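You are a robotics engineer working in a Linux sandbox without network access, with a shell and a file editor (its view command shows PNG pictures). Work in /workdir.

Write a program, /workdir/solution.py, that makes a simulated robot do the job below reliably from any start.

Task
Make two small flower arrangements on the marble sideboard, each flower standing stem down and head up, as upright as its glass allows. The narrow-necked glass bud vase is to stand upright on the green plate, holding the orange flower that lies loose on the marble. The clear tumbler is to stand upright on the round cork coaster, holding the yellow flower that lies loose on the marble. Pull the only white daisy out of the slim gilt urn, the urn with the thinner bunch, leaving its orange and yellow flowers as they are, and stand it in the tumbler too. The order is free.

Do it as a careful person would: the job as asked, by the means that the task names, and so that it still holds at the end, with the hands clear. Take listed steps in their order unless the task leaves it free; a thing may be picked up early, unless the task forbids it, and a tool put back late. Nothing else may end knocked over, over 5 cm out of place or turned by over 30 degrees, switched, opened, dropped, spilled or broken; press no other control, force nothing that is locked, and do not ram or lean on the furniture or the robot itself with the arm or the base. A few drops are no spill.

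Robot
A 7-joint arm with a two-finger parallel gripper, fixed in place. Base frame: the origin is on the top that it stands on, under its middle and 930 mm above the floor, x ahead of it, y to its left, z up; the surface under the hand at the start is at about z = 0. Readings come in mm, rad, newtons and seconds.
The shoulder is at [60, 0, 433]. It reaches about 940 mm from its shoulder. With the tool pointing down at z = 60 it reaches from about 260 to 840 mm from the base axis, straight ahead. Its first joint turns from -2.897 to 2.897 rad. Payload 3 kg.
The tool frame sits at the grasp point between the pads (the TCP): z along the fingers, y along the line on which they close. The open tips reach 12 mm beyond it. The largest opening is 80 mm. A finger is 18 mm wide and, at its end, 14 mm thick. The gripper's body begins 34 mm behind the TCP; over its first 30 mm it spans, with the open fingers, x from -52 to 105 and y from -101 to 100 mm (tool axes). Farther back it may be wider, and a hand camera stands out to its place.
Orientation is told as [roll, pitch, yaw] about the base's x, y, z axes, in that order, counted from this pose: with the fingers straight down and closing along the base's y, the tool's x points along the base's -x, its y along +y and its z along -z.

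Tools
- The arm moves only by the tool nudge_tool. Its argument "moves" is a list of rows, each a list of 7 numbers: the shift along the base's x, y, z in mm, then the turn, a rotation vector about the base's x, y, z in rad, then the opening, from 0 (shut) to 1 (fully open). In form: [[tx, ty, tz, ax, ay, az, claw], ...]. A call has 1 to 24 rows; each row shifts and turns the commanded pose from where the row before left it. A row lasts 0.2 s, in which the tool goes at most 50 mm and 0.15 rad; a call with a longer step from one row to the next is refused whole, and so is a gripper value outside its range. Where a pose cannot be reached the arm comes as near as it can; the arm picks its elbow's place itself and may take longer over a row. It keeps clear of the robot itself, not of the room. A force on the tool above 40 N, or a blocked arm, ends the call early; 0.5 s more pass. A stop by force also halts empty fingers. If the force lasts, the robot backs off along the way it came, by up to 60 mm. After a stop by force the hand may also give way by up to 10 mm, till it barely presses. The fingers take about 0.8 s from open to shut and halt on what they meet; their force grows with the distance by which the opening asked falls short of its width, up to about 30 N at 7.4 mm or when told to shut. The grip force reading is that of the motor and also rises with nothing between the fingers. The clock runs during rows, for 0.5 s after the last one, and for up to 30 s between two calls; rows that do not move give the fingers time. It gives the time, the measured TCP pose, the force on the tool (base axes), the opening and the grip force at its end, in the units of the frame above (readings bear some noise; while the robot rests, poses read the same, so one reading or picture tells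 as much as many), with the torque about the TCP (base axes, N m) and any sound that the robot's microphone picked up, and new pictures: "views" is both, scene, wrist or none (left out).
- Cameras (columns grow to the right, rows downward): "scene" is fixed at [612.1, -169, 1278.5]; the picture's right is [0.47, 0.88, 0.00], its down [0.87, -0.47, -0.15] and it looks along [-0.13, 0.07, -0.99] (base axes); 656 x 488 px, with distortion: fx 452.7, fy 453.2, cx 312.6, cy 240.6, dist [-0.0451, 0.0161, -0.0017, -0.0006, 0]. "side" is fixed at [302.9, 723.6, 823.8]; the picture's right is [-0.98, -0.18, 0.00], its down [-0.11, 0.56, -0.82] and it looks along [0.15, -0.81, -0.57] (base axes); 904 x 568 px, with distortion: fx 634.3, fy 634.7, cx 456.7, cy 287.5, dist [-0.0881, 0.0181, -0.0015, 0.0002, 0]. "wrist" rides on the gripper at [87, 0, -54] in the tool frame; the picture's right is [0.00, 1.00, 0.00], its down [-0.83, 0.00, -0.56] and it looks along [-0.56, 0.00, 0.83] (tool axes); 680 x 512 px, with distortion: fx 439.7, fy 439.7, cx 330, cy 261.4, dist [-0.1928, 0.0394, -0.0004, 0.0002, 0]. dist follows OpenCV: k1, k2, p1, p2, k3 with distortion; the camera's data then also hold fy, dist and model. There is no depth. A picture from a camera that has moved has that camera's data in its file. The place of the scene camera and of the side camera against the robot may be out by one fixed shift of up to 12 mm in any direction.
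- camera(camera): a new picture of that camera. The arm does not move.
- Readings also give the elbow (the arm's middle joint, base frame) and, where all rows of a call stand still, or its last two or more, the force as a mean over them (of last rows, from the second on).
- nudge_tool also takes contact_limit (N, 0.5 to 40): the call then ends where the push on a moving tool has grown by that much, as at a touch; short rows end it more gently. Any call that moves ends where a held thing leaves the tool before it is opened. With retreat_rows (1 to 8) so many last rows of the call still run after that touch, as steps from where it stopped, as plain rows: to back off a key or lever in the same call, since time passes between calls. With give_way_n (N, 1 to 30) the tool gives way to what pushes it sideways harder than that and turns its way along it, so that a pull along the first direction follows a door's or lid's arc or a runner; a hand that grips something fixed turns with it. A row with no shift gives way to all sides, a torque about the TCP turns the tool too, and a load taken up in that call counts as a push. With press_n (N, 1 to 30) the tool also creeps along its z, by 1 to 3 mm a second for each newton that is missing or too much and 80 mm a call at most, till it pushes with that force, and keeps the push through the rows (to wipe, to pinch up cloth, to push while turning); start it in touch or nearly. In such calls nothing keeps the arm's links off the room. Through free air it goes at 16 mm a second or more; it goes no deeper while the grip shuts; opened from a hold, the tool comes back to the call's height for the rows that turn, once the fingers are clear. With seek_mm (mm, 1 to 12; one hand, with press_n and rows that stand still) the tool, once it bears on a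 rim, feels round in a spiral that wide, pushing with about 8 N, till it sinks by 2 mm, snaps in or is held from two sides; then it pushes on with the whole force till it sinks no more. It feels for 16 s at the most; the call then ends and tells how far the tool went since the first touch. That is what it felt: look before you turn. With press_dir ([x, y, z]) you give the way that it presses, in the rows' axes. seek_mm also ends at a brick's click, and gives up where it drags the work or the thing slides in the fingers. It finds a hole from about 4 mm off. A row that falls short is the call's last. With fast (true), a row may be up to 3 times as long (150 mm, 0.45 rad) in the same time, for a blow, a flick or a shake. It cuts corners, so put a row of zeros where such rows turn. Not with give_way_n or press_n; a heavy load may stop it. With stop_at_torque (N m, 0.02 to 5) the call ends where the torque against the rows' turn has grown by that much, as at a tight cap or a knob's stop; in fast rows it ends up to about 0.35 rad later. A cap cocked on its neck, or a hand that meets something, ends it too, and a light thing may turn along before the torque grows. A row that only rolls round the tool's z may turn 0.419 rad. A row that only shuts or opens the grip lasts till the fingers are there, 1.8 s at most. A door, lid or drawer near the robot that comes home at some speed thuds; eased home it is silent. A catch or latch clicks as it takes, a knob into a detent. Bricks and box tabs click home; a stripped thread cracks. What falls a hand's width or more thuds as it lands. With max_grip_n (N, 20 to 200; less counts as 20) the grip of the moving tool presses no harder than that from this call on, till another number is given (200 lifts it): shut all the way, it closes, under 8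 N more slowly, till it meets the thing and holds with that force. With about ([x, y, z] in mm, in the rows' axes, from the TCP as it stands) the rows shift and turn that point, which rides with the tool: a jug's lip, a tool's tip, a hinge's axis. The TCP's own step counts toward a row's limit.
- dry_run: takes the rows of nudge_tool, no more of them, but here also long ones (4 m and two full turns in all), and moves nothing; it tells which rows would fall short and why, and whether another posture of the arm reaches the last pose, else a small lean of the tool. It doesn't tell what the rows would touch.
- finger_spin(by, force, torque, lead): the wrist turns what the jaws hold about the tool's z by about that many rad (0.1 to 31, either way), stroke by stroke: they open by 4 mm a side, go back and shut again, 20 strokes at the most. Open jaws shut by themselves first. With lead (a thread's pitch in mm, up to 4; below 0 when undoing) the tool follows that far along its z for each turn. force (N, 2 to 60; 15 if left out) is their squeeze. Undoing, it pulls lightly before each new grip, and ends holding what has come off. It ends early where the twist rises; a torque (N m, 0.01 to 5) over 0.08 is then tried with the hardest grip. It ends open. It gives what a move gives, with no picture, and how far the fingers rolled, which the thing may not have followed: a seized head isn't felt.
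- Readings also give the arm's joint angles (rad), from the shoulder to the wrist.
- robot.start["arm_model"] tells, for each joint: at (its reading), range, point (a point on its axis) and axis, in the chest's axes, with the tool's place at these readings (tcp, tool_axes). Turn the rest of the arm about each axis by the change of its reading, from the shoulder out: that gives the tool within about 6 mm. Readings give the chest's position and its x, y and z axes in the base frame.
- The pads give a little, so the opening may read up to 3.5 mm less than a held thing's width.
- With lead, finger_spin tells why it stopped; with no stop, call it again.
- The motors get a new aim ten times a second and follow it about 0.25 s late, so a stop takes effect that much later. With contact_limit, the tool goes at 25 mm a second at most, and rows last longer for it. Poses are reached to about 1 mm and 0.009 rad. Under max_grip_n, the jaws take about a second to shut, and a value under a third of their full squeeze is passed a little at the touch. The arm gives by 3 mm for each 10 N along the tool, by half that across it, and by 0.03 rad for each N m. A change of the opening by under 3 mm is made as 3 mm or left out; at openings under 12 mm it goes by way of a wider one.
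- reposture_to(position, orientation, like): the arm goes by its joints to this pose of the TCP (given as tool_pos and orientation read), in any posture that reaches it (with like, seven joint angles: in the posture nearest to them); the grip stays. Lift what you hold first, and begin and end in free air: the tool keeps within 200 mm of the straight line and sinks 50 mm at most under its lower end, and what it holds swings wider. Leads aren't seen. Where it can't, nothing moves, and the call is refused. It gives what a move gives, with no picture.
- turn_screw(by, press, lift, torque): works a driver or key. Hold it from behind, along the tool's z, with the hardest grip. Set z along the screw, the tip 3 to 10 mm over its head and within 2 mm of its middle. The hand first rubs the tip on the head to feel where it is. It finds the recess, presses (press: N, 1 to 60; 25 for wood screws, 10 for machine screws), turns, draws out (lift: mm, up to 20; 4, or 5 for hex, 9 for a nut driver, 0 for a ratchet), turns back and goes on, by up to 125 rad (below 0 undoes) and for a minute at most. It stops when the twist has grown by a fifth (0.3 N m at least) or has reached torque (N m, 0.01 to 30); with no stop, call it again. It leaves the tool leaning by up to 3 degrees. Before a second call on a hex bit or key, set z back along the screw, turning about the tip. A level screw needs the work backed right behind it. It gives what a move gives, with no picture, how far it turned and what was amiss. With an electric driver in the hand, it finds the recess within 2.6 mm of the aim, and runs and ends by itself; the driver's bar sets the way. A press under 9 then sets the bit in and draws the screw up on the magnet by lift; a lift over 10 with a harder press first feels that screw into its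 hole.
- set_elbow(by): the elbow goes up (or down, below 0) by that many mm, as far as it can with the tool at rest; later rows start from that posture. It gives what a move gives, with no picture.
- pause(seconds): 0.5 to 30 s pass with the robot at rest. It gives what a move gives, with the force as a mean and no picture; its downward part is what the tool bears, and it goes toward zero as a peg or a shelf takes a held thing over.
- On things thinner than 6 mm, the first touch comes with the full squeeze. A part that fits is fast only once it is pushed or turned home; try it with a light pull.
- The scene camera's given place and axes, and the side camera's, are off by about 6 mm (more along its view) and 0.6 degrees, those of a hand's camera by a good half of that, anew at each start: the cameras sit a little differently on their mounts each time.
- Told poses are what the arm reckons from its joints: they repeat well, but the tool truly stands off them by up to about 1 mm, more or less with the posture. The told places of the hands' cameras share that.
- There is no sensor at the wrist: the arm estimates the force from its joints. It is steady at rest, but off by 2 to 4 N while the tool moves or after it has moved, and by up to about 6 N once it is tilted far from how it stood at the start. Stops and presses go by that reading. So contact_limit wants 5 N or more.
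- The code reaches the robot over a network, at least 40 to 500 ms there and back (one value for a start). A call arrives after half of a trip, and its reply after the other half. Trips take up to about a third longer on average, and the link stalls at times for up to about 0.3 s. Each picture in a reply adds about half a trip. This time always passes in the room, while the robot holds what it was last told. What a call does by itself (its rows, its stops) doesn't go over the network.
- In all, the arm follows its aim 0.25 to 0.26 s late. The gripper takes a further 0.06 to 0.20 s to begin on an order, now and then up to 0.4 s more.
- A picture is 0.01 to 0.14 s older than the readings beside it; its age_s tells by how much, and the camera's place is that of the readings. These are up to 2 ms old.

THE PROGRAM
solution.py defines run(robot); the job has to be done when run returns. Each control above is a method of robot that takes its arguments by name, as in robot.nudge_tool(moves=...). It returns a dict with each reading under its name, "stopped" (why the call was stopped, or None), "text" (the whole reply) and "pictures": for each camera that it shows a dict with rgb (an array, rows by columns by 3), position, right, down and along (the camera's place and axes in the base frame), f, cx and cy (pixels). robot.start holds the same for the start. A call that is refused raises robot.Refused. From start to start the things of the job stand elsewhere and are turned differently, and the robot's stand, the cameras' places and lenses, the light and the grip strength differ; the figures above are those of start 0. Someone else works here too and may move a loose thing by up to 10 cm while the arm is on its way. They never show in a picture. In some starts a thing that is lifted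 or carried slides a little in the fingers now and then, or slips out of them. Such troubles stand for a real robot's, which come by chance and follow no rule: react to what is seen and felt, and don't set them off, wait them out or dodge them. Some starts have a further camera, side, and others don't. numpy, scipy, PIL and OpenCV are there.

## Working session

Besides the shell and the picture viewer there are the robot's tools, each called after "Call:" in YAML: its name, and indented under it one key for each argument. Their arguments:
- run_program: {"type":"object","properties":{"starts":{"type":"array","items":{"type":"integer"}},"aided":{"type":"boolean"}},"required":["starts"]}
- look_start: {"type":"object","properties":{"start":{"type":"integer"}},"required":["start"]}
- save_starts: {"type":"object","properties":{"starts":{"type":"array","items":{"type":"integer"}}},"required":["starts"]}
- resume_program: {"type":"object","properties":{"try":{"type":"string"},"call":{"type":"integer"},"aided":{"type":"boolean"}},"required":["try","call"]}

Start 0 reads:
time_s: 0.0
tool_pos: [331.8, -354.5, 614.8]
orientation: [0.0, 0.0, 0.0]
ft_force: [0.0, 0.0, 0.0]
moment: [0.0, 0.0, 0.0]
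opening: 79.9
grip_force: 0.0
joint angles: [-0.309, -0.4, -0.482, 1.96, -0.182, 1.539, -0.752]
elbow: [-5.1, -19.9, 753.3]
chest position: [0.1, -0.1, 432.9]
chest axes: [[1.0, -0.0004, 0.0], [0.0004, 1.0, 0.0], [0.0, 0.0, 1.0]]
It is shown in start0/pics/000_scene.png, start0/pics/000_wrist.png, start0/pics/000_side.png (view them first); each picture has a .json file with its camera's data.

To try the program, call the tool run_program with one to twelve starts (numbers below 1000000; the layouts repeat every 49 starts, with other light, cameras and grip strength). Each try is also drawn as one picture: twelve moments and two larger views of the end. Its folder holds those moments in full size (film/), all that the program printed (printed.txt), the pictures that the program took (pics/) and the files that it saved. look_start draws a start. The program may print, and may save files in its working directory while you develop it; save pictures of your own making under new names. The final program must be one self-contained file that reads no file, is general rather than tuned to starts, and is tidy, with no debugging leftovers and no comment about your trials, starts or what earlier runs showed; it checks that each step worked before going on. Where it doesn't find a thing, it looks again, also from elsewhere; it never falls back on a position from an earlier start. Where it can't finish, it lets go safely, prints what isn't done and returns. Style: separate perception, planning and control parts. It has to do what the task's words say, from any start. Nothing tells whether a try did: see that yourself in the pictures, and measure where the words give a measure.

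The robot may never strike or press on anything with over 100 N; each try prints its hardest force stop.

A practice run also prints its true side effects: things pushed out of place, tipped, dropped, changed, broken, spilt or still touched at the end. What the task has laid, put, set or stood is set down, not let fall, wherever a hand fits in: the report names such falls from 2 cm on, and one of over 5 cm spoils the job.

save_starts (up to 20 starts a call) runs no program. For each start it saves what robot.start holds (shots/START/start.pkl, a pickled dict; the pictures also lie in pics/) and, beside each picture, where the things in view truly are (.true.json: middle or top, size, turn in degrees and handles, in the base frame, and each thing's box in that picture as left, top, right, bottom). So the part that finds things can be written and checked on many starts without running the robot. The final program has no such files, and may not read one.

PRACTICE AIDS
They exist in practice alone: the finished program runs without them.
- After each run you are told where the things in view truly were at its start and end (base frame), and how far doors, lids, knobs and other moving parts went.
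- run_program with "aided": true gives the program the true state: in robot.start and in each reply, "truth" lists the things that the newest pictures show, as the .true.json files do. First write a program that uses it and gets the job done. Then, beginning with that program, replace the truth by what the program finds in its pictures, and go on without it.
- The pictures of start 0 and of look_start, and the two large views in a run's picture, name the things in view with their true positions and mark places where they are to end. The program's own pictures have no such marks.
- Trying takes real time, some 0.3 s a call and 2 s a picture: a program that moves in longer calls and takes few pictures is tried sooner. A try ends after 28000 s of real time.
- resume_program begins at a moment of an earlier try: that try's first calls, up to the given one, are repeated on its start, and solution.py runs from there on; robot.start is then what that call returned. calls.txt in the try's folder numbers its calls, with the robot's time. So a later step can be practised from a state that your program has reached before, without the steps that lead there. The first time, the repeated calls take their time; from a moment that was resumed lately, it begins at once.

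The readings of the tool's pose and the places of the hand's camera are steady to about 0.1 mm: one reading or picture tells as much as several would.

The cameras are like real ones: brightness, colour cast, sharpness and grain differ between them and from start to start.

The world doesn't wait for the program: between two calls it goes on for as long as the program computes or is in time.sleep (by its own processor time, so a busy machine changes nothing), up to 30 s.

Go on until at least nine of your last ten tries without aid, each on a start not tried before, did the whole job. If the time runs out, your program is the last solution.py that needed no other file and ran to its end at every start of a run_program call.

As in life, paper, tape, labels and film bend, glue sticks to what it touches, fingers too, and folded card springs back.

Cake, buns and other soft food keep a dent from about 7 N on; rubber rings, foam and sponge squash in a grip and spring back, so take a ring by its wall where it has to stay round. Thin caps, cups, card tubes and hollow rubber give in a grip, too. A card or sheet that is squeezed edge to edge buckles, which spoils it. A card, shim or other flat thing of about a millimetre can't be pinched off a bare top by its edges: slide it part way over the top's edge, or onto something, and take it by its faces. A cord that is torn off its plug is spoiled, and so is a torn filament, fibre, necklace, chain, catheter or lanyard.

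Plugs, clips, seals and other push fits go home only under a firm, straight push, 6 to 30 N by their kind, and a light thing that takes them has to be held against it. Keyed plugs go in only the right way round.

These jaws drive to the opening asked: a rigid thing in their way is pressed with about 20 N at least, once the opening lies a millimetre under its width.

```bash
cd /workdir; ls -laR . | head -50; cat start0/pics/*.json; nproc; free -g; python3 -c "import cv2, scipy, numpy; print(cv2.__version__, scipy.__version__, numpy.__version__)"; pip list 2>/dev/null
```

```text
.:
total 16
drwxr-xr-x  4 agent agent 4096 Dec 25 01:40 .
drwxr-xr-x 22 root  root  4096 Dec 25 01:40 ..
drwxr-xr-x  2 agent agent 4096 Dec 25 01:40 pics
drwxr-xr-x  3 agent agent 4096 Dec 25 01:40 start0

./pics:
total 8
drwxr-xr-x 2 agent agent 4096 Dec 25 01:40 .
drwxr-xr-x 4 agent agent 4096 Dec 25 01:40 ..

./start0:
total 12
drwxr-xr-x 3 agent agent 4096 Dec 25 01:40 .
drwxr-xr-x 4 agent agent 4096 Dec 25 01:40 ..
drwxr-xr-x 2 agent agent 4096 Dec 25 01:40 pics

./start0/pics:
total 1892
drwxr-xr-x 2 agent agent   4096 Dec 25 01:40 .
drwxr-xr-x 3 agent agent   4096 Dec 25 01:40 ..
-rw-r--r-- 1 agent agent    273 Jan  1  1970 000_scene.json
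-rw-r--r-- 1 agent agent 533706 Jan  1  1970 000_scene.png
-rw-r--r-- 1 agent agent    275 Jan  1  1970 000_side.json
-rw-r--r-- 1 agent agent 796816 Jan  1  1970 000_side.png
-rw-r--r-- 1 agent agent    273 Jan  1  1970 000_wrist.json
-rw-r--r-- 1 agent agent 579602 Jan  1  1970 000_wrist.png
{"position": [612.1, -169.0, 1278.5], "right": [0.4749, 0.88, 0.0], "down": [0.8705, -0.4698, -0.1466], "along": [-0.129, 0.0696, -0.9892], "f": 452.7, "cx": 312.6, "cy": 240.6, "fy": 453.2, "dist": [-0.0451, 0.0161, -0.0017, -0.0006, 0], "model": "radial", "age_s": 0.032}{"position": [302.9, 723.6, 823.8], "right": [-0.9829, -0.1843, 0.0], "down": [-0.1052, 0.5608, -0.8213], "along": [0.1514, -0.8072, -0.5705], "f": 634.3, "cx": 456.7, "cy": 287.5, "fy": 634.7, "dist": [-0.0881, 0.0181, -0.0015, 0.0002, 0], "model": "radial", "age_s": 0.038}{"position": [244.9, -354.3, 668.3], "right": [0.0022, 1.0, -0.0016], "down": [0.8277, -0.001, 0.5612], "along": [0.5612, -0.0025, -0.8277], "f": 439.7, "cx": 330.0, "cy": 261.4, "fy": 439.7, "dist": [-0.1928, 0.0394, -0.0004, 0.0002, 0], "model": "radial", "age_s": 0.042}2
               total        used        free      shared  buff/cache   available
Mem:               3           0           3           0           0           3
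Swap:              0           0           0
4.12.0 1.16.1 2.3.5
```

View /workdir/start0/pics/000_scene.png

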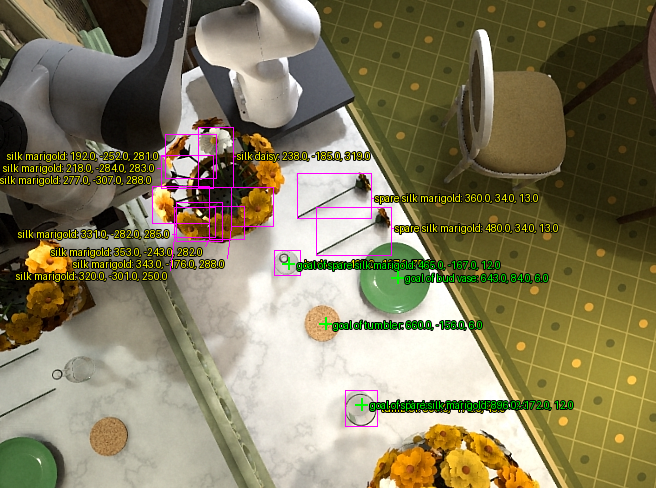

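View /workdir/start0/pics/000_wrist.png

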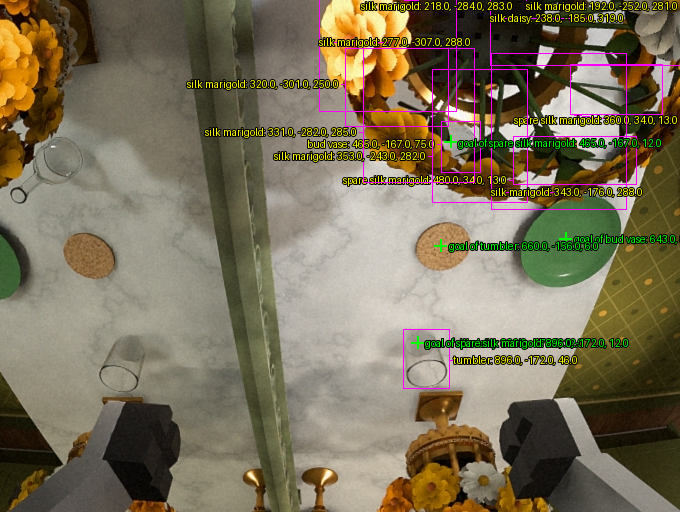

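View /workdir/start0/pics/000_side.png

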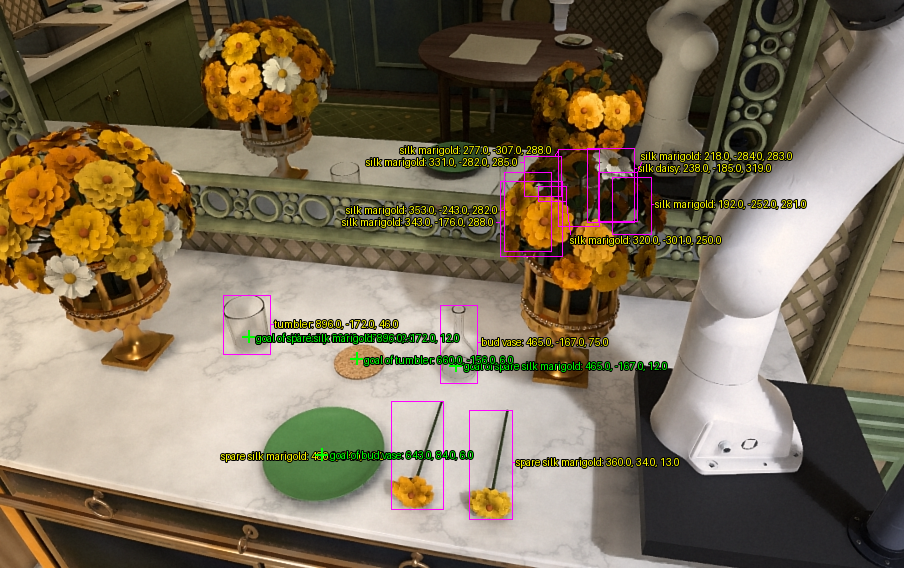

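Call:
save_starts:
  starts: [0,1,2,3,4,5,6,7,8,9,10,11,12,13,14,15,16,17,18,19]

```text
shots/0: start.pkl, pics/000_scene.true.json, pics/000_wrist.true.json, pics/000_side.true.json
shots/1: start.pkl, pics/000_scene.true.json, pics/000_wrist.true.json, pics/000_side.true.json
shots/2: start.pkl, pics/000_scene.true.json, pics/000_wrist.true.json, pics/000_side.true.json
shots/3: start.pkl, pics/000_scene.true.json, pics/000_wrist.true.json, pics/000_side.true.json
shots/4: start.pkl, pics/000_scene.true.json, pics/000_wrist.true.json, pics/000_side.true.json
shots/5: start.pkl, pics/000_scene.true.json, pics/000_wrist.true.json, pics/000_side.true.json
shots/6: start.pkl, pics/000_scene.true.json, pics/000_wrist.true.json, pics/000_side.true.json
shots/7: start.pkl, pics/000_scene.true.json, pics/000_wrist.true.json, pics/000_side.true.json
shots/8: start.pkl, pics/000_scene.true.json, pics/000_wrist.true.json, pics/000_side.true.json
shots/9: start.pkl, pics/000_scene.true.json, pics/000_wrist.true.json, pics/000_side.true.json
shots/10: start.pkl, pics/000_scene.true.json, pics/000_wrist.true.json, pics/000_side.true.json
shots/11: start.pkl, pics/000_scene.true.json, pics/000_wrist.true.json, pics/000_side.true.json
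shots/12: start.pkl, pics/000_scene.true.json, pics/000_wrist.true.json, pics/000_side.true.json
shots/13: start.pkl, pics/000_scene.true.json, pics/000_wrist.true.json, pics/000_side.true.json
shots/14: start.pkl, pics/000_scene.true.json, pics/000_wrist.true.json, pics/000_side.true.json
shots/15: start.pkl, pics/000_scene.true.json, pics/000_wrist.true.json, pics/000_side.true.json
shots/16: start.pkl, pics/000_scene.true.json, pics/000_wrist.true.json, pics/000_side.true.json
shots/17: start.pkl, pics/000_scene.true.json, pics/000_wrist.true.json, pics/000_side.true.json
shots/18: start.pkl, pics/000_scene.true.json, pics/000_wrist.true.json, pics/000_side.true.json
shots/19: start.pkl, pics/000_scene.true.json, pics/000_wrist.true.json, pics/000_side.true.json
```

```bash
cd /workdir; ls shots/*/pics | head -60; cat shots/0/pics/000_scene.true.json; echo; cat shots/0/pics/000_side.true.json; python3 -c "
import pickle
s=pickle.load(open('shots/0/start.pkl','rb'))
for k,v in s.items():
    if k=='pictures':
        for c,p in v.items(): print(c,{a:(b if a!='rgb' else b.shape) for a,b in p.items()})
    else: print(k,repr(v))
"
```

```text
shots/0/pics:
000_scene.json
000_scene.png
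000_scene.true.json
000_side.json
000_side.png
000_side.true.json
000_wrist.json
000_wrist.png
000_wrist.true.json

shots/1/pics:
000_scene.json
000_scene.png
000_scene.true.json
000_side.json
000_side.png
000_side.true.json
000_wrist.json
000_wrist.png
000_wrist.true.json

shots/10/pics:
000_scene.json
000_scene.png
000_scene.true.json
000_side.json
000_side.png
000_side.true.json
000_wrist.json
000_wrist.png
000_wrist.true.json

shots/11/pics:
000_scene.json
000_scene.png
000_scene.true.json
000_side.json
000_side.png
000_side.true.json
000_wrist.json
000_wrist.png
000_wrist.true.json

shots/12/pics:
000_scene.json
000_scene.png
000_scene.true.json
000_side.json
000_side.png
000_side.true.json
000_wrist.json
000_wrist.png
000_wrist.true.json

shots/13/pics:
000_scene.json
000_scene.png
000_scene.true.json
000_side.json
{"time_s": 0.0, "things": [{"name": "spare silk marigold", "centre": [480.0, 34.0, 13.0], "size": [47.0, 45.0, 230.0], "yaw": 180.0, "tilt": 85, "foot_top_z": [-20.0, 45.0], "box": [316, 207, 391, 255]}, {"name": "bud vase", "top": [465.0, -167.0, 12.0], "size": [47.0, 47.0], "yaw": -162.0}, {"name": "bud vase", "centre": [465.0, -167.0, 75.0], "size": [69.0, 69.0, 150.0], "yaw": -162.0, "tilt": 0, "foot_top_z": [0.0, 150.0], "box": [274, 250, 300, 275]}, {"name": "side plate", "top": [643.0, 84.0, 6.0], "size": [117.0, 117.0], "yaw": -171.0}, {"name": "tumbler", "centre": [896.0, -172.0, 46.0], "size": [80.0, 78.0, 92.0], "yaw": -65.0, "tilt": 0, "foot_top_z": [0.0, 92.0], "box": [345, 390, 377, 426]}, {"name": "coaster", "top": [660.0, -156.0, 6.0], "size": [80.0, 80.0], "yaw": -75.0}, {"name": "silk daisy", "centre": [238.0, -185.0, 319.0], "size": [51.0, 45.0, 269.0], "yaw": -180.0, "tilt": 1, "foot_top_z": [184.0, 454.0], "box": [198, 127, 233, 187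]}, {"name": "tumbler", "top": [896.0, -172.0, 12.0], "size": [49.0, 49.0], "yaw": -65.0}, {"name": "spare silk marigold", "centre": [360.0, 34.0, 13.0], "size": [47.0, 45.0, 230.0], "yaw": 180.0, "tilt": 85, "foot_top_z": [-20.0, 45.0], "box": [297, 173, 371, 218]}, {"name": "silk marigold", "centre": [277.0, -307.0, 288.0], "size": [59.0, 101.0, 208.0], "yaw": 180.0, "tilt": 1, "foot_top_z": [183.0, 393.0], "box": [152, 186, 209, 223]}, {"name": "silk marigold", "centre": [331.0, -282.0, 285.0], "size": [72.0, 86.0, 203.0], "yaw": 180.0, "tilt": 1, "foot_top_z": [183.0, 388.0], "box": [176, 202, 222, 241]}, {"name": "silk marigold", "centre": [353.0, -243.0, 282.0], "size": [80.0, 49.0, 195.0], "yaw": -180.0, "tilt": 1, "foot_top_z": [183.0, 380.0], "box": [209, 206, 244, 239]}, {"name": "silk marigold", "centre": [218.0, -284.0, 283.0], "size": [60.0, 89.0, 198.0], "yaw": -180.0, "tilt": 1, "foot_top_z": [183.0, 383.0], "box": [161, 155, 213, 188]}, {"name": "silk marigold", "centre": [343.0, -176.0, 288.0], "size": [95.0, 66.0, 209.0], "yaw": 180.0, "tilt": 1, "foot_top_z": [183.0, 394.0], "box": [231, 187, 273, 226]}, {"name": "silk marigold", "centre": [192.0, -252.0, 281.0], "size": [76.0, 61.0, 194.0], "yaw": 180.0, "tilt": 1, "foot_top_z": [183.0, 379.0], "box": [165, 134, 216, 178]}, {"name": "silk marigold", "centre": [320.0, -301.0, 250.0], "size": [51.0, 90.0, 133.0], "yaw": 180.0, "tilt": 1, "foot_top_z": [183.0, 318.0], "box": [174, 207, 215, 237]}]}
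{"time_s": 0.0, "things": [{"name": "spare silk marigold", "centre": [480.0, 34.0, 13.0], "size": [47.0, 45.0, 230.0], "yaw": 180.0, "tilt": 85, "foot_top_z": [-20.0, 45.0], "box": [391, 401, 443, 509]}, {"name": "bud vase", "top": [465.0, -167.0, 12.0], "size": [47.0, 47.0], "yaw": -162.0}, {"name": "bud vase", "centre": [465.0, -167.0, 75.0], "size": [69.0, 69.0, 150.0], "yaw": -162.0, "tilt": 0, "foot_top_z": [0.0, 150.0], "box": [440, 305, 477, 383]}, {"name": "side plate", "top": [643.0, 84.0, 6.0], "size": [117.0, 117.0], "yaw": -171.0}, {"name": "tumbler", "centre": [896.0, -172.0, 46.0], "size": [80.0, 78.0, 92.0], "yaw": -65.0, "tilt": 0, "foot_top_z": [0.0, 92.0], "box": [223, 295, 270, 354]}, {"name": "coaster", "top": [660.0, -156.0, 6.0], "size": [80.0, 80.0], "yaw": -75.0}, {"name": "silk daisy", "centre": [238.0, -185.0, 319.0], "size": [51.0, 45.0, 269.0], "yaw": -180.0, "tilt": 1, "foot_top_z": [184.0, 454.0], "box": [587, 148, 634, 222]}, {"name": "tumbler", "top": [896.0, -172.0, 12.0], "size": [49.0, 49.0], "yaw": -65.0}, {"name": "spare silk marigold", "centre": [360.0, 34.0, 13.0], "size": [47.0, 45.0, 230.0], "yaw": 180.0, "tilt": 85, "foot_top_z": [-20.0, 45.0], "box": [469, 410, 512, 519]}, {"name": "silk marigold", "centre": [277.0, -307.0, 288.0], "size": [59.0, 101.0, 208.0], "yaw": 180.0, "tilt": 1, "foot_top_z": [183.0, 393.0], "box": [558, 149, 599, 226]}, {"name": "silk marigold", "centre": [331.0, -282.0, 285.0], "size": [72.0, 86.0, 203.0], "yaw": 180.0, "tilt": 1, "foot_top_z": [183.0, 388.0], "box": [524, 156, 561, 196]}, {"name": "silk marigold", "centre": [353.0, -243.0, 282.0], "size": [80.0, 49.0, 195.0], "yaw": -180.0, "tilt": 1, "foot_top_z": [183.0, 380.0], "box": [504, 172, 551, 251]}, {"name": "silk marigold", "centre": [218.0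, -284.0, 283.0], "size": [60.0, 89.0, 198.0], "yaw": -180.0, "tilt": 1, "foot_top_z": [183.0, 383.0], "box": [598, 172, 637, 221]}, {"name": "silk marigold", "centre": [343.0, -176.0, 288.0], "size": [95.0, 66.0, 209.0], "yaw": 180.0, "tilt": 1, "foot_top_z": [183.0, 394.0], "box": [500, 181, 562, 256]}, {"name": "silk marigold", "centre": [192.0, -252.0, 281.0], "size": [76.0, 61.0, 194.0], "yaw": 180.0, "tilt": 1, "foot_top_z": [183.0, 379.0], "box": [612, 177, 651, 234]}, {"name": "silk marigold", "centre": [320.0, -301.0, 250.0], "size": [51.0, 90.0, 133.0], "yaw": 180.0, "tilt": 1, "foot_top_z": [183.0, 318.0], "box": [538, 186, 566, 201]}]}stopped None
text 'time_s: 0.0\ntool_pos: [331.8, -354.5, 614.8]\norientation: [0.0, 0.0, 0.0]\nft_force: [0.0, 0.0, 0.0]\nmoment: [0.0, 0.0, 0.0]\nopening: 79.9\ngrip_force: 0.0\njoint angles: [-0.309, -0.4, -0.482, 1.96, -0.182, 1.539, -0.752]\nelbow: [-5.1, -19.9, 753.3]\nchest position: [0.1, -0.1, 432.9]\nchest axes: [[1.0, -0.0004, 0.0], [0.0004, 1.0, 0.0], [0.0, 0.0, 1.0]]'
time_s 0.0
tool_pos [331.8, -354.5, 614.8]
orientation [0.0, 0.0, 0.0]
ft_force [0.0, 0.0, 0.0]
moment [0.0, 0.0, 0.0]
opening 79.9
grip_force 0.0
joint angles [-0.309, -0.4, -0.482, 1.96, -0.182, 1.539, -0.752]
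elbow [-5.1, -19.9, 753.3]
chest position [0.1, -0.1, 432.9]
chest axes [[1.0, -0.0004, 0.0], [0.0004, 1.0, 0.0], [0.0, 0.0, 1.0]]
scene {'position': array([ 612.1, -169. , 1278.5]), 'right': array([0.4749, 0.88  , 0.    ]), 'down': array([ 0.8705, -0.4698, -0.1466]), 'along': array([-0.129 ,  0.0696, -0.9892]), 'f': 452.7, 'cx': 312.6, 'cy': 240.6, 'fy': 453.2, 'dist': array([-0.0451,  0.0161, -0.0017, -0.0006,  0.    ]), 'model': 'radial', 'age_s': 0.032, 'rgb': (488, 656, 3)}
wrist {'position': array([ 244.9, -354.3,  668.3]), 'right': array([ 0.0022,  1.    , -0.0016]), 'down': array([ 0.8277, -0.001 ,  0.5612]), 'along': array([ 0.5612, -0.0025, -0.8277]), 'f': 439.7, 'cx': 330.0, 'cy': 261.4, 'fy': 439.7, 'dist': array([-0.1928,  0.0394, -0.0004,  0.0002,  0.    ]), 'model': 'radial', 'age_s': 0.042, 'rgb': (512, 680, 3)}
side {'position': array([302.9, 723.6, 823.8]), 'right': array([-0.9829, -0.1843,  0.    ]), 'down': array([-0.1052,  0.5608, -0.8213]), 'along': array([ 0.1514, -0.8072, -0.5705]), 'f': 634.3, 'cx': 456.7, 'cy': 287.5, 'fy': 634.7, 'dist': array([-0.0881,  0.0181, -0.0015,  0.0002,  0.    ]), 'model': 'radial', 'age_s': 0.038, 'rgb': (568, 904, 3)}
arm_model {'at': [-0.30805, -0.39985, -0.48189, 1.9607, -0.18186, 1.53955, -0.75136], 'range': [[-2.86234, 2.86234], [-1.72788, 1.72788], [-2.86234, 2.86234], [0.10472, 3.03687], [-2.86234, 2.86234], [-0.57596, 3.12414], [-3.64774, 2.07694]], 'point': [[60.0, 0.0, 0.0], [60.0, 0.0, 0.0], [-57.2, 37.3, 291.1], [-4.6, -19.6, 319.6], [267.6, -294.1, 388.7], [267.6, -294.1, 388.7], [331.9, -354.2, 281.7]], 'axis': [[0.0, 0.0, 1.0], [0.3032, 0.9529, 0.0], [-0.3709, 0.118, 0.9211], [0.6754, 0.715, 0.1804], [0.7305, -0.6822, -0.0311], [0.6825, 0.7308, -0.0004], [-0.0002, -0.0004, -1.0]], 'slides': [False, False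, False, False, False, False, False], 'tcp': [331.8, -354.3, 181.7], 'tool_axes': [[-1.0, -0.0002, 0.0002], [-0.0002, 1.0, -0.0004], [-0.0002, -0.0004, -1.0]]}
```

Call:
save_starts:
  starts: [20,21,22,23,24,25,26,27,28,29,30,31,32,33,34,35,36,37,38,39]

```text
shots/20: start.pkl, pics/000_scene.true.json, pics/000_wrist.true.json, pics/000_side.true.json
shots/21: start.pkl, pics/000_scene.true.json, pics/000_wrist.true.json, pics/000_side.true.json
shots/22: start.pkl, pics/000_scene.true.json, pics/000_wrist.true.json, pics/000_side.true.json
shots/23: start.pkl, pics/000_scene.true.json, pics/000_wrist.true.json, pics/000_side.true.json
shots/24: start.pkl, pics/000_scene.true.json, pics/000_wrist.true.json, pics/000_side.true.json
shots/25: start.pkl, pics/000_scene.true.json, pics/000_wrist.true.json, pics/000_side.true.json
shots/26: start.pkl, pics/000_scene.true.json, pics/000_wrist.true.json, pics/000_side.true.json
shots/27: start.pkl, pics/000_scene.true.json, pics/000_wrist.true.json, pics/000_side.true.json
shots/28: start.pkl, pics/000_scene.true.json, pics/000_wrist.true.json, pics/000_side.true.json
shots/29: start.pkl, pics/000_scene.true.json, pics/000_wrist.true.json, pics/000_side.true.json
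shots/30: start.pkl, pics/000_scene.true.json, pics/000_wrist.true.json, pics/000_side.true.json
shots/31: start.pkl, pics/000_scene.true.json, pics/000_wrist.true.json, pics/000_side.true.json
shots/32: start.pkl, pics/000_scene.true.json, pics/000_wrist.true.json, pics/000_side.true.json
shots/33: start.pkl, pics/000_scene.true.json, pics/000_wrist.true.json, pics/000_side.true.json
shots/34: start.pkl, pics/000_scene.true.json, pics/000_wrist.true.json, pics/000_side.true.json
shots/35: start.pkl, pics/000_scene.true.json, pics/000_wrist.true.json, pics/000_side.true.json
shots/36: start.pkl, pics/000_scene.true.json, pics/000_wrist.true.json, pics/000_side.true.json
shots/37: start.pkl, pics/000_scene.true.json, pics/000_wrist.true.json, pics/000_side.true.json
shots/38: start.pkl, pics/000_scene.true.json, pics/000_wrist.true.json, pics/000_side.true.json
shots/39: start.pkl, pics/000_scene.true.json, pics/000_wrist.true.json, pics/000_side.true.json
```

```bash
cd /workdir; cat > summ.py <<'E'
import pickle,json,glob,os
for i in sorted(int(x) for x in os.listdir('shots')):
    s=pickle.load(open(f'shots/{i}/start.pkl','rb'))
    th={}
    for f in glob.glob(f'shots/{i}/pics/*.true.json'):
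        for t in json.load(open(f))['things']:
            th[(t['name'],tuple(t.get('centre',t.get('top'))))]=t
    print(i,s['tool_pos'],s['orientation'],list(s['pictures']),s['pictures']['scene']['position'],s['pictures']['scene']['rgb'].shape, s['joint angles'])
    for k,t in sorted(th.items()):
        if k[0]=='silk marigold': continue
        if 'top' in t and k[0] in('bud vase','tumbler'): continue
        print('    ',k,t['size'],t['yaw'],t.get('tilt'),t.get('foot_top_z'))
E
python3 summ.py | head -170
```

```text
0 [331.8, -354.5, 614.8] [0.0, 0.0, 0.0] ['scene', 'wrist', 'side'] [ 612.1 -169.  1278.5] (488, 656, 3) [-0.309, -0.4, -0.482, 1.96, -0.182, 1.539, -0.752]
     ('bud vase', (465.0, -167.0, 75.0)) [69.0, 69.0, 150.0] -162.0 0 [0.0, 150.0]
     ('coaster', (660.0, -156.0, 6.0)) [80.0, 80.0] -75.0 None None
     ('side plate', (643.0, 84.0, 6.0)) [117.0, 117.0] -171.0 None None
     ('silk daisy', (238.0, -185.0, 319.0)) [51.0, 45.0, 269.0] -180.0 1 [184.0, 454.0]
     ('spare silk marigold', (360.0, 34.0, 13.0)) [47.0, 45.0, 230.0] 180.0 85 [-20.0, 45.0]
     ('spare silk marigold', (480.0, 34.0, 13.0)) [47.0, 45.0, 230.0] 180.0 85 [-20.0, 45.0]
     ('tumbler', (896.0, -172.0, 46.0)) [80.0, 78.0, 92.0] -65.0 0 [0.0, 92.0]
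1 [402.4, 81.7, 562.6] [0.002, 0.0, -0.002] ['scene', 'wrist', 'side'] [ 587.4 -142.4 1251.2] (488, 656, 3) [0.246, -0.654, -0.009, 2.347, -0.003, 1.45, 0.241]
     ('bud vase', (487.0, -188.0, 75.0)) [69.0, 69.0, 150.0] 88.0 0 [0.0, 150.0]
     ('coaster', (691.0, -234.0, 6.0)) [80.0, 80.0] 20.0 None None
     ('side plate', (712.0, -17.0, 6.0)) [117.0, 117.0] 103.0 None None
     ('silk daisy', (238.0, -235.0, 319.0)) [51.0, 45.0, 269.0] -180.0 1 [184.0, 454.0]
     ('spare silk marigold', (360.0, -16.0, 13.0)) [47.0, 45.0, 230.0] 180.0 85 [-20.0, 45.0]
     ('spare silk marigold', (480.0, -16.0, 13.0)) [47.0, 45.0, 230.0] 180.0 85 [-20.0, 45.0]
     ('tumbler', (902.0, -102.0, 46.0)) [80.0, 78.0, 92.0] -102.0 0 [0.0, 92.0]
2 [432.0, -75.8, 644.8] [-0.005, -0.005, 0.0] ['scene', 'wrist', 'side'] [ 230.1 -487.2 1272.4] (488, 656, 3) [-0.066, -0.532, -0.093, 2.044, -0.051, 1.621, -0.15]
     ('bud vase', (245.0, -445.0, 75.0)) [69.0, 69.0, 150.0] 155.0 0 [0.0, 150.0]
     ('coaster', (366.0, -622.0, 6.0)) [80.0, 80.0] 179.0 None None
     ('side plate', (588.0, -462.0, 6.0)) [117.0, 117.0] 44.0 None None
     ('silk daisy', (38.0, -299.0, 319.0)) [51.0, 45.0, 269.0] 135.0 1 [184.0, 454.0]
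     ('spare silk marigold', (279.0, -230.0, 13.0)) [47.0, 45.0, 230.0] 135.0 85 [-20.0, 45.0]
     ('spare silk marigold', (364.0, -315.0, 13.0)) [47.0, 45.0, 230.0] 135.0 85 [-20.0, 45.0]
     ('tumbler', (509.0, -668.0, 46.0)) [80.0, 78.0, 92.0] -55.0 0 [0.0, 92.0]
3 [446.8, -104.5, 612.3] [0.0, 0.002, -0.002] ['scene', 'wrist', 'side'] [ 724.8 -197.7 1259.8] (488, 656, 3) [-0.171, -0.485, -0.07, 2.091, -0.033, 1.536, -0.23]
     ('bud vase', (331.0, -206.0, 75.0)) [69.0, 69.0, 150.0] 82.0 0 [0.0, 150.0]
     ('coaster', (474.0, -234.0, 6.0)) [80.0, 80.0] -150.0 None None
     ('side plate', (704.0, 35.0, 6.0)) [117.0, 117.0] -15.0 None None
     ('silk daisy', (138.0, -235.0, 319.0)) [51.0, 45.0, 269.0] -180.0 1 [184.0, 454.0]
     ('spare silk marigold', (260.0, -16.0, 13.0)) [47.0, 45.0, 230.0] 180.0 85 [-20.0, 45.0]
     ('spare silk marigold', (380.0, -16.0, 13.0)) [47.0, 45.0, 230.0] 180.0 85 [-20.0, 45.0]
     ('tumbler', (846.0, -238.0, 46.0)) [80.0, 78.0, 92.0] 128.0 0 [0.0, 92.0]
4 [388.5, -59.8, 562.5] [-0.005, -0.002, 0.002] ['scene', 'wrist', 'side'] [ 655.7 -274.  1225. ] (488, 656, 3) [0.014, -0.723, -0.136, 2.384, -0.096, 1.475, -0.082]
     ('bud vase', (341.0, -200.0, 75.0)) [69.0, 69.0, 150.0] 145.0 0 [0.0, 150.0]
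     ('coaster', (820.0, -184.0, 6.0)) [80.0, 80.0] 4.0 None None
     ('side plate', (629.0, 14.0, 6.0)) [117.0, 117.0] 80.0 None None
     ('silk daisy', (138.0, -235.0, 319.0)) [51.0, 45.0, 269.0] -180.0 1 [184.0, 454.0]
     ('spare silk marigold', (260.0, -16.0, 13.0)) [47.0, 45.0, 230.0] 180.0 85 [-20.0, 45.0]
     ('spare silk marigold', (380.0, -16.0, 13.0)) [47.0, 45.0, 230.0] 180.0 85 [-20.0, 45.0]
     ('tumbler', (851.0, -24.0, 46.0)) [80.0, 78.0, 92.0] -92.0 0 [0.0, 92.0]
5 [135.2, -459.5, 557.4] [0.0, 0.0, 0.0] ['scene', 'wrist', 'side'] [ 604.4 -205.  1162.9] (488, 656, 3) [-1.382, -0.302, -0.023, 2.07, -0.007, 1.374, -1.403]
     ('bud vase', (182.0, -450.0, 75.0)) [69.0, 69.0, 150.0] 45.0 0 [0.0, 150.0]
     ('coaster', (281.0, -595.0, 6.0)) [80.0, 80.0] 95.0 None None
     ('side plate', (508.0, -469.0, 6.0)) [117.0, 117.0] -180.0 None None
     ('silk daisy', (3.0, -335.0, 319.0)) [51.0, 45.0, 269.0] 135.0 1 [184.0, 454.0]
     ('spare silk marigold', (243.0, -266.0, 13.0)) [47.0, 45.0, 230.0] 135.0 85 [-20.0, 45.0]
     ('spare silk marigold', (328.0, -351.0, 13.0)) [47.0, 45.0, 230.0] 135.0 85 [-20.0, 45.0]
     ('tumbler', (473.0, -733.0, 46.0)) [80.0, 78.0, 92.0] -154.0 0 [0.0, 92.0]
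6 [432.5, -12.1, 589.8] [-0.001, 0.002, 0.0] ['scene', 'wrist', 'side'] [ 578.2 -304.5 1253.3] (488, 656, 3) [-0.012, -0.579, -0.014, 2.224, -0.009, 1.499, -0.023]
     ('bud vase', (587.0, 76.0, 75.0)) [69.0, 69.0, 150.0] -27.0 0 [0.0, 150.0]
     ('coaster', (658.0, -102.0, 6.0)) [80.0, 80.0] -99.0 None None
     ('side plate', (817.0, 95.0, 6.0)) [117.0, 117.0] 100.0 None None
     ('silk daisy', (238.0, -185.0, 319.0)) [51.0, 45.0, 269.0] -180.0 1 [184.0, 454.0]
     ('spare silk marigold', (360.0, 34.0, 13.0)) [47.0, 45.0, 230.0] 180.0 85 [-20.0, 45.0]
     ('spare silk marigold', (480.0, 34.0, 13.0)) [47.0, 45.0, 230.0] 180.0 85 [-20.0, 45.0]
     ('tumbler', (777.0, -186.0, 46.0)) [80.0, 78.0, 92.0] 105.0 0 [0.0, 92.0]
7 [240.7, -333.1, 635.2] [0.0, 0.0, 0.0] ['scene', 'wrist', 'side'] [ 117.5 -588.5 1259.2] (488, 656, 3) [-0.922, -0.539, -0.106, 2.072, -0.054, 1.606, -1.016]
     ('bud vase', (176.0, -457.0, 75.0)) [69.0, 69.0, 150.0] 62.0 0 [0.0, 150.0]
     ('coaster', (331.0, -618.0, 6.0)) [80.0, 80.0] -98.0 None None
     ('side plate', (603.0, -508.0, 6.0)) [117.0, 117.0] -127.0 None None
     ('silk daisy', (3.0, -335.0, 319.0)) [51.0, 45.0, 269.0] 135.0 1 [184.0, 454.0]
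     ('spare silk marigold', (243.0, -266.0, 13.0)) [47.0, 45.0, 230.0] 135.0 85 [-20.0, 45.0]
     ('spare silk marigold', (328.0, -351.0, 13.0)) [47.0, 45.0, 230.0] 135.0 85 [-20.0, 45.0]
     ('tumbler', (503.0, -714.0, 46.0)) [80.0, 78.0, 92.0] 149.0 0 [0.0, 92.0]
8 [360.1, -273.7, 652.7] [0.0, 0.0, 0.0] ['scene', 'wrist', 'side'] [ 319.9  288.5 1272.2] (488, 656, 3) [-0.391, -0.459, -0.253, 1.948, -0.112, 1.641, -0.627]
     ('bud vase', (472.0, -219.0, 75.0)) [69.0, 69.0, 150.0] -27.0 0 [0.0, 150.0]
     ('coaster', (697.0, -196.0, 6.0)) [80.0, 80.0] 103.0 None None
     ('side plate', (792.0, 7.0, 6.0)) [117.0, 117.0] 19.0 None None
     ('silk daisy', (188.0, -235.0, 319.0)) [51.0, 45.0, 269.0] -180.0 1 [184.0, 454.0]
     ('spare silk marigold', (310.0, -16.0, 13.0)) [47.0, 45.0, 230.0] 180.0 85 [-20.0, 45.0]
     ('spare silk marigold', (430.0, -16.0, 13.0)) [47.0, 45.0, 230.0] 180.0 85 [-20.0, 45.0]
     ('tumbler', (891.0, -203.0, 46.0)) [80.0, 78.0, 92.0] -79.0 0 [0.0, 92.0]
9 [333.9, -179.7, 645.9] [0.0, 0.0, 0.0] ['scene', 'wrist', 'side'] [  84.2 -521.3 1285.8] (488, 656, 3) [-0.117, -0.719, -0.283, 2.138, -0.187, 1.702, -0.356]
     ('bud vase', (149.0, -462.0, 75.0)) [69.0, 69.0, 150.0] 144.0 0 [0.0, 150.0]
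     ('coaster', (361.0, -597.0, 6.0)) [80.0, 80.0] -134.0 None None
     ('side plate', (523.0, -445.0, 6.0)) [117.0, 117.0] -76.0 None None
     ('silk daisy', (3.0, -335.0, 319.0)) [51.0, 45.0, 269.0] 135.0 1 [184.0, 454.0]
     ('spare silk marigold', (243.0, -266.0, 13.0)) [47.0, 45.0, 230.0] 135.0 85 [-20.0, 45.0]
     ('spare silk marigold', (328.0, -351.0, 13.0)) [47.0, 45.0, 230.0] 135.0 85 [-20.0, 45.0]
     ('tumbler', (598.0, -676.0, 46.0)) [80.0, 78.0, 92.0] 84.0 0 [0.0, 92.0]
10 [289.4, -239.4, 593.4] [0.0, 0.0, 0.0] ['scene', 'wrist', 'side'] [ 194.8 -527.2 1262.6] (488, 656, 3) [-0.152, -0.803, -0.422, 2.288, -0.298, 1.609, -0.466]
     ('bud vase', (307.0, -413.0, 75.0)) [69.0, 69.0, 150.0] 149.0 0 [0.0, 150.0]
     ('coaster', (382.0, -584.0, 6.0)) [80.0, 80.0] 0.0 None None
     ('side plate', (549.0, -464.0, 6.0)) [117.0, 117.0] 130.0 None None
     ('silk daisy', (3.0, -264.0, 319.0)) [51.0, 45.0, 269.0] 135.0 1 [184.0, 454.0]
     ('spare silk marigold', (243.0, -195.0, 13.0)) [47.0, 45.0, 230.0] 135.0 85 [-20.0, 45.0]
     ('spare silk marigold', (328.0, -280.0, 13.0)) [47.0, 45.0, 230.0] 135.0 85 [-20.0, 45.0]
     ('tumbler', (467.0, -732.0, 46.0)) [80.0, 78.0, 92.0] -34.0 0 [0.0, 92.0]
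11 [347.4, -338.7, 588.2] [0.0, 0.0, 0.0] ['scene', 'wrist', 'side'] [ 201.8 -672.7 1217.6] (488, 656, 3) [-0.389, -0.396, -0.389, 2.046, -0.147, 1.468, -0.735]
     ('bud vase', (221.0, -532.0, 75.0)) [69.0, 69.0, 150.0] 156.0 0 [0.0, 150.0]
     ('coaster', (322.0, -651.0, 6.0)) [80.0, 80.0] -128.0 None None
     ('side plate', (472.0, -441.0, 6.0)) [117.0, 117.0] -131.0 None None
     ('silk daisy', (3.0, -335.0, 319.0)) [51.0, 45.0, 269.0] 135.0 1 [184.0, 454.0]
     ('spare silk marigold', (243.0, -266.0, 13.0)) [47.0, 45.0, 230.0] 135.0 85 [-20.0, 45.0]
     ('spare silk marigold', (328.0, -351.0, 13.0)) [47.0, 45.0, 230.0] 135.0 85 [-20.0, 45.0]
     ('tumbler', (624.0, -559.0, 46.0)) [80.0, 78.0, 92.0] -61.0 0 [0.0, 92.0]
12 [407.2, 93.2, 621.2] [0.005, 0.003, -0.009] ['scene', 'wrist', 'side'] [ 626.1 -203.6 1273.3] (488, 656, 3) [0.155, -0.604, 0.072, 2.157, 0.045, 1.59, 0.223]
     ('bud vase', (467.0, -194.0, 75.0)) [69.0, 69.0, 150.0] 25.0 0 [0.0, 150.0]
     ('coaster', (600.0, -122.0, 6.0)) [80.0, 80.0] 0.0 None None
     ('side plate', (787.0, 10.0, 6.0)) [117.0, 117.0] -83.0 None None
     ('silk daisy', (188.0, -235.0, 319.0)) [51.0, 45.0, 269.0] -180.0 1 [184.0, 454.0]
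     ('spare silk marigold', (310.0, -16.0, 13.0)) [47.0, 45.0, 230.0] 180.0 85 [-20.0, 45.0]
     ('spare silk marigold', (430.0, -16.0, 13.0)) [47.0, 45.0, 230.0] 180.0 85 [-20.0, 45.0]
     ('tumbler', (810.0, -190.0, 46.0)) [80.0, 78.0, 92.0] -160.0 0 [0.0, 92.0]
13 [237.4, -307.6, 611.5] [-0.002, -0.002, -0.002] ['scene', 'wrist', 'side'] [ 727.7 -179.7 1233.3] (488, 656, 3) [-0.892, -0.63, -0.108, 2.199, -0.063, 1.566, -0.979]
     ('bud vase', (359.0, -216.0, 75.0)) [69.0, 69.0, 150.0] -118.0 0 [0.0, 150.0]
     ('coaster', (597.0, -232.0, 6.0)) [80.0, 80.0] 70.0 None None
     ('side plate', (620.0, 27.0, 6.0)) [117.0, 117.0] -59.0 None None
     ('silk daisy', (138.0, -235.0, 319.0)) [51.0, 45.0, 269.0] -180.0 1 [184.0, 454.0]
     ('spare silk marigold', (260.0, -16.0, 13.0)) [47.0, 45.0, 230.0] 180.0 85 [-20.0, 45.0]
     ('spare silk marigold', (380.0, -16.0, 13.0)) [47.0, 45.0, 230.0] 180.0 85 [-20.0, 45.0]
     ('tumbler', (810.0, -225.0, 46.0)) [80.0, 78.0, 92.0] -34.0 0 [0.0, 92.0]
14 [184.5, -396.1, 655.9] [0.002, -0.002, 0.0] ['scene', 'wrist', 'side'] [ 432.1  -82.2 1259.5] (488, 656, 3) [-1.147, -0.412, -0.089, 1.916, -0.035, 1.637, -1.232]
     ('bud vase', (192.0, -482.0, 75.0)) [69.0, 69.0, 150.0] 177.0 0 [0.0, 150.0]
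     ('coaster', (378.0, -641.0, 6.0)) [80.0, 80.0] -154.0 None None
     ('side plate', (506.0, -438.0, 6.0)) [117.0, 117.0] -109.0 None None
     ('silk daisy', (3.0, -335.0, 319.0)) [51.0, 45.0, 269.0] 135.0 1 [184.0, 454.0]
     ('spare silk marigold', (243.0, -266.0, 13.0)) [47.0, 45.0, 230.0] 135.0 85 [-20.0, 45.0]
     ('spare silk marigold', (328.0, -351.0, 13.0)) [47.0, 45.0, 230.0] 135.0 85 [-20.0, 45.0]
     ('tumbler', (559.0, -689.0, 46.0)) [80.0, 78.0, 92.0] -12.0 0 [0.0, 92.0]
15 [389.2, -378.7, 610.4] [0.0, 0.0, 0.0] ['scene', 'wrist', 'side'] [ 206.3 -681.5 1232.1] (488, 656, 3) [0.15, -0.293, -0.855, 1.805, -0.22, 1.534, -0.675]
     ('bud vase', (222.0, -528.0, 75.0)) [69.0, 69.0, 150.0] 132.0 0 [0.0, 150.0]
     ('coaster', (332.0, -629.0, 6.0)) [80.0, 80.0] 135.0 None None
     ('side plate', (565.0, -523.0, 6.0)) [117.0, 117.0] -48.0 None None
     ('silk daisy', (3.0, -335.0, 319.0)) [51.0, 45.0, 269.0] 135.0 1 [184.0, 454.0]
     ('spare silk marigold', (243.0, -266.0, 13.0)) [47.0, 45.0, 230.0] 135.0 85 [-20.0, 45.0]
     ('spare silk marigold', (328.0, -351.0, 13.0)) [47.0, 45.0, 230.0] 135.0 85 [-20.0, 45.0]
     ('tumbler', (513.0, -740.0, 46.0)) [80.0, 78.0, 92.0] -60.0 0 [0.0, 92.0]
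16 [64.9, -415.1, 592.1] [0.0, 0.0, 0.0] ['scene', 'wrist', 'side'] [ 558.6 -361.8 1262.4] (488, 656, 3) [-1.503, -0.45, -0.044, 2.115, -0.019, 1.477, -1.541]
     ('bud vase', (179.0, -436.0, 75.0)) [69.0, 69.0, 150.0] 159.0 0 [0.0, 150.0]
     ('coaster', (444.0, -677.0, 6.0)) [80.0, 80.0] 145.0 None None
     ('side plate', (533.0, -444.0, 6.0)) [117.0, 117.0] -128.0 None None
     ('silk daisy', (3.0, -264.0, 319.0)) [51.0, 45.0, 269.0] 135.0 1 [184.0, 454.0]
     ('spare silk marigold', (243.0, -195.0, 13.0)) [47.0, 45.0, 230.0] 135.0 85 [-20.0, 45.0]
     ('spare silk marigold', (328.0, -280.0, 13.0)) [47.0, 45.0, 230.0] 135.0 85 [-20.0, 45.0]
     ('tumbler', (638.0, -635.0, 46.0)) [80.0, 78.0, 92.0] -29.0 0 [0.0, 92.0]
17 [429.2, 43.2, 570.0] [0.0, 0.0, 0.0] ['scene', 'wrist', 'side'] [ 519.  -232.3 1244.3] (488, 656, 3) [0.124, -0.59, -0.005, 2.281, -0.002, 1.45, 0.119]
     ('bud vase', (589.0, -81.0, 75.0)) [69.0, 69.0, 150.0] -150.0 0 [0.0, 150.0]
     ('coaster', (720.0, -199.0, 6.0)) [80.0, 80.0] 163.0 None None
     ('side plate', (789.0, 45.0, 6.0)) [117.0, 117.0] -88.0 None None
     ('silk daisy', (238.0, -235.0, 319.0)) [51.0, 45.0, 269.0] -180.0 1 [184.0, 454.0]
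     ('spare silk marigold', (360.0, -16.0, 13.0)) [47.0, 45.0, 230.0] 180.0 85 [-20.0, 45.0]
     ('spare silk marigold', (480.0, -16.0, 13.0)) [47.0, 45.0, 230.0] 180.0 85 [-20.0, 45.0]
     ('tumbler', (874.0, -227.0, 46.0)) [80.0, 78.0, 92.0] -41.0 0 [0.0, 92.0]
18 [198.0, -403.3, 561.0] [0.001, 0.0, -0.002] ['scene', 'wrist', 'side'] [ 216.8 -513.6 1228.5] (488, 656, 3) [-1.185, -0.422, -0.045, 2.169, -0.019, 1.395, -1.222]
     ('bud vase', (209.0, -533.0, 75.0)) [69.0, 69.0, 150.0] 65.0 0 [0.0, 150.0]
     ('coaster', (320.0, -646.0, 6.0)) [80.0, 80.0] -67.0 None None
     ('side plate', (544.0, -494.0, 6.0)) [117.0, 117.0] -119.0 None None
     ('silk daisy', (3.0, -335.0, 319.0)) [51.0, 45.0, 269.0] 135.0 1 [184.0, 454.0]
     ('spare silk marigold', (243.0, -266.0, 13.0)) [47.0, 45.0, 230.0] 135.0 85 [-20.0, 45.0]
     ('spare silk marigold', (328.0, -351.0, 13.0)) [47.0, 45.0, 230.0] 135.0 85 [-20.0, 45.0]
     ('tumbler', (422.0, -754.0, 46.0)) [80.0, 78.0, 92.0] -23.0 0 [0.0, 92.0]
19 [482.9, -198.4, 575.6] [0.0, 0.0, 0.001] ['scene', 'wrist', 'side'] [ 236.  -313.  1295.4] (488, 656, 3) [-0.393, -0.295, -0.038, 2.018, -0.01, 1.419, -0.429]
     ('bud vase', (195.0, -403.0, 75.0)) [69.0, 69.0, 150.0] 139.0 0 [0.0, 150.0]
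     ('coaster', (411.0, -603.0, 6.0)) [80.0, 80.0] -66.0 None None
     ('side plate', (594.0, -460.0, 6.0)) [117.0, 117.0] 143.0 None None
     ('silk daisy', (3.0, -264.0, 319.0)) [51.0, 45.0, 269.0] 135.0 1 [184.0, 454.0]
     ('spare silk marigold', (243.0, -195.0, 13.0)) [47.0, 45.0, 230.0] 135.0 85 [-20.0, 45.0]
     ('spare silk marigold', (328.0, -280.0, 13.0)) [47.0, 45.0, 230.0] 135.0 85 [-20.0, 45.0]
     ('tumbler', (554.0, -716.0, 46.0)) [80.0, 78.0, 92.0] 90.0 0 [0.0, 92.0]
20 [479.0, 8.4, 651.1] [0.0, 0.0, -0.002] ['scene', 'wrist', 'side'] [ 619.1 -194.  1302.6] (488, 656, 3) [0.007, -0.403, 0.01, 1.923, 0.003, 1.621, 0.017]
     ('bud vase', (524.0, -51.0, 75.0)) [69.0, 69.0, 150.0] 153.0 0 [0.0, 150.0]
     ('coaster', (630.0, -238.0, 6.0)) [80.0, 80.0] -122.0 None None
     ('side plate', (744.0, 23.0, 6.0)) [117.0, 117.0] -136.0 None None
     ('silk daisy', (188.0, -235.0, 319.0)) [51.0, 45.0, 269.0] -180.0 1 [184.0, 454.0]
     ('spare silk marigold', (310.0, -16.0, 13.0)) [47.0, 45.0, 230.0] 180.0 85 [-20.0, 45.0]
     ('spare silk marigold', (430.0, -16.0, 13.0)) [47.0, 45.0, 230.0] 180.0 85 [-20.0, 45.0]
     ('tumbler', (857.0, -202.0, 46.0)) [80.0, 78.0, 92.0] -171.0 0 [0.0, 92.0]
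21 [458.0, -311.1, 645.8] [0.0, 0.0, 0.0] ['scene', 'wrist', 'side'] [ 212.  -182.9 1331.9] (488, 656, 3) [-0.016, -0.175, -0.574, 1.681, -0.094, 1.609, -0.588]
     ('bud vase', (317.0, -642.0, 75.0)) [69.0, 69.0, 150.0] 33.0 0 [0.0, 150.0]Traceback (most recent call last):
  File "/workdir/summ.py", line 12, in <module>
    print('    ',k,t['size'],t['yaw'],t.get('tilt'),t.get('foot_top_z'))
    ~~~~~^^^^^^^^^^^^^^^^^^^^^^^^^^^^^^^^^^^^^^^^^^^^^^^^^^^^^^^^^^^^^^^
BrokenPipeError: [Errno 32] Broken pipe
```

Call:
save_starts:
  starts: [40,41,42,43,44,45,46,47,48,49,50,51,52,53,54,55,56,57,58,59]

```text
shots/40: start.pkl, pics/000_scene.true.json, pics/000_wrist.true.json, pics/000_side.true.json
shots/41: start.pkl, pics/000_scene.true.json, pics/000_wrist.true.json, pics/000_side.true.json
shots/42: start.pkl, pics/000_scene.true.json, pics/000_wrist.true.json, pics/000_side.true.json
shots/43: start.pkl, pics/000_scene.true.json, pics/000_wrist.true.json, pics/000_side.true.json
shots/44: start.pkl, pics/000_scene.true.json, pics/000_wrist.true.json, pics/000_side.true.json
shots/45: start.pkl, pics/000_scene.true.json, pics/000_wrist.true.json, pics/000_side.true.json
shots/46: start.pkl, pics/000_scene.true.json, pics/000_wrist.true.json, pics/000_side.true.json
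shots/47: start.pkl, pics/000_scene.true.json, pics/000_wrist.true.json, pics/000_side.true.json
shots/48: start.pkl, pics/000_scene.true.json, pics/000_wrist.true.json, pics/000_side.true.json
shots/49: start.pkl, pics/000_scene.true.json, pics/000_wrist.true.json, pics/000_side.true.json
shots/50: start.pkl, pics/000_scene.true.json, pics/000_wrist.true.json, pics/000_side.true.json
shots/51: start.pkl, pics/000_scene.true.json, pics/000_wrist.true.json, pics/000_side.true.json
shots/52: start.pkl, pics/000_scene.true.json, pics/000_wrist.true.json, pics/000_side.true.json
shots/53: start.pkl, pics/000_scene.true.json, pics/000_wrist.true.json, pics/000_side.true.json
shots/54: start.pkl, pics/000_scene.true.json, pics/000_wrist.true.json, pics/000_side.true.json
shots/55: start.pkl, pics/000_scene.true.json, pics/000_wrist.true.json, pics/000_side.true.json
shots/56: start.pkl, pics/000_scene.true.json, pics/000_wrist.true.json, pics/000_side.true.json
shots/57: start.pkl, pics/000_scene.true.json, pics/000_wrist.true.json, pics/000_side.true.json
shots/58: start.pkl, pics/000_scene.true.json, pics/000_wrist.true.json, pics/000_side.true.json
shots/59: start.pkl, pics/000_scene.true.json, pics/000_wrist.true.json, pics/000_side.true.json
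```

```bash
cd /workdir; cat > mont.py <<'E'
import sys,cv2,numpy as np
def mont(files,cols,out,scale=1.0,labels=None):
    ims=[cv2.imread(f) if isinstance(f,str) else f for f in files]
    ims=[cv2.resize(i,None,fx=scale,fy=scale,interpolation=cv2.INTER_AREA if scale<1 else cv2.INTER_CUBIC) for i in ims]
    h=max(i.shape[0] for i in ims);w=max(i.shape[1] for i in ims)
    rows=(len(ims)+cols-1)//cols
    M=np.zeros((rows*h,cols*w,3),np.uint8)
    for k,i in enumerate(ims):
        r,c=divmod(k,cols);M[r*h:r*h+i.shape[0],c*w:c*w+i.shape[1]]=i
        if labels: cv2.putText(M,str(labels[k]),(c*w+5,r*h+18),0,0.6,(255,0,255),2)
    cv2.imwrite(out,M)
if __name__=='__main__':
    mont(sys.argv[4:],int(sys.argv[2]),sys.argv[1],float(sys.argv[3]),[f.split('/')[-1][:-4] if 'shots' not in f else f.split('/')[1] for f in sys.argv[4:]])
E
mkdir -p v; python3 mont.py v/a.png 3 1 $(for i in 0 1 2 3 4 5 6 7 8; do echo shots/$i/pics/000_scene.png; done); python3 mont.py v/b.png 2 1 $(for i in 0 1 2 3 4 5; do echo shots/$i/pics/000_side.png; done)
```

```text
(no output)
```

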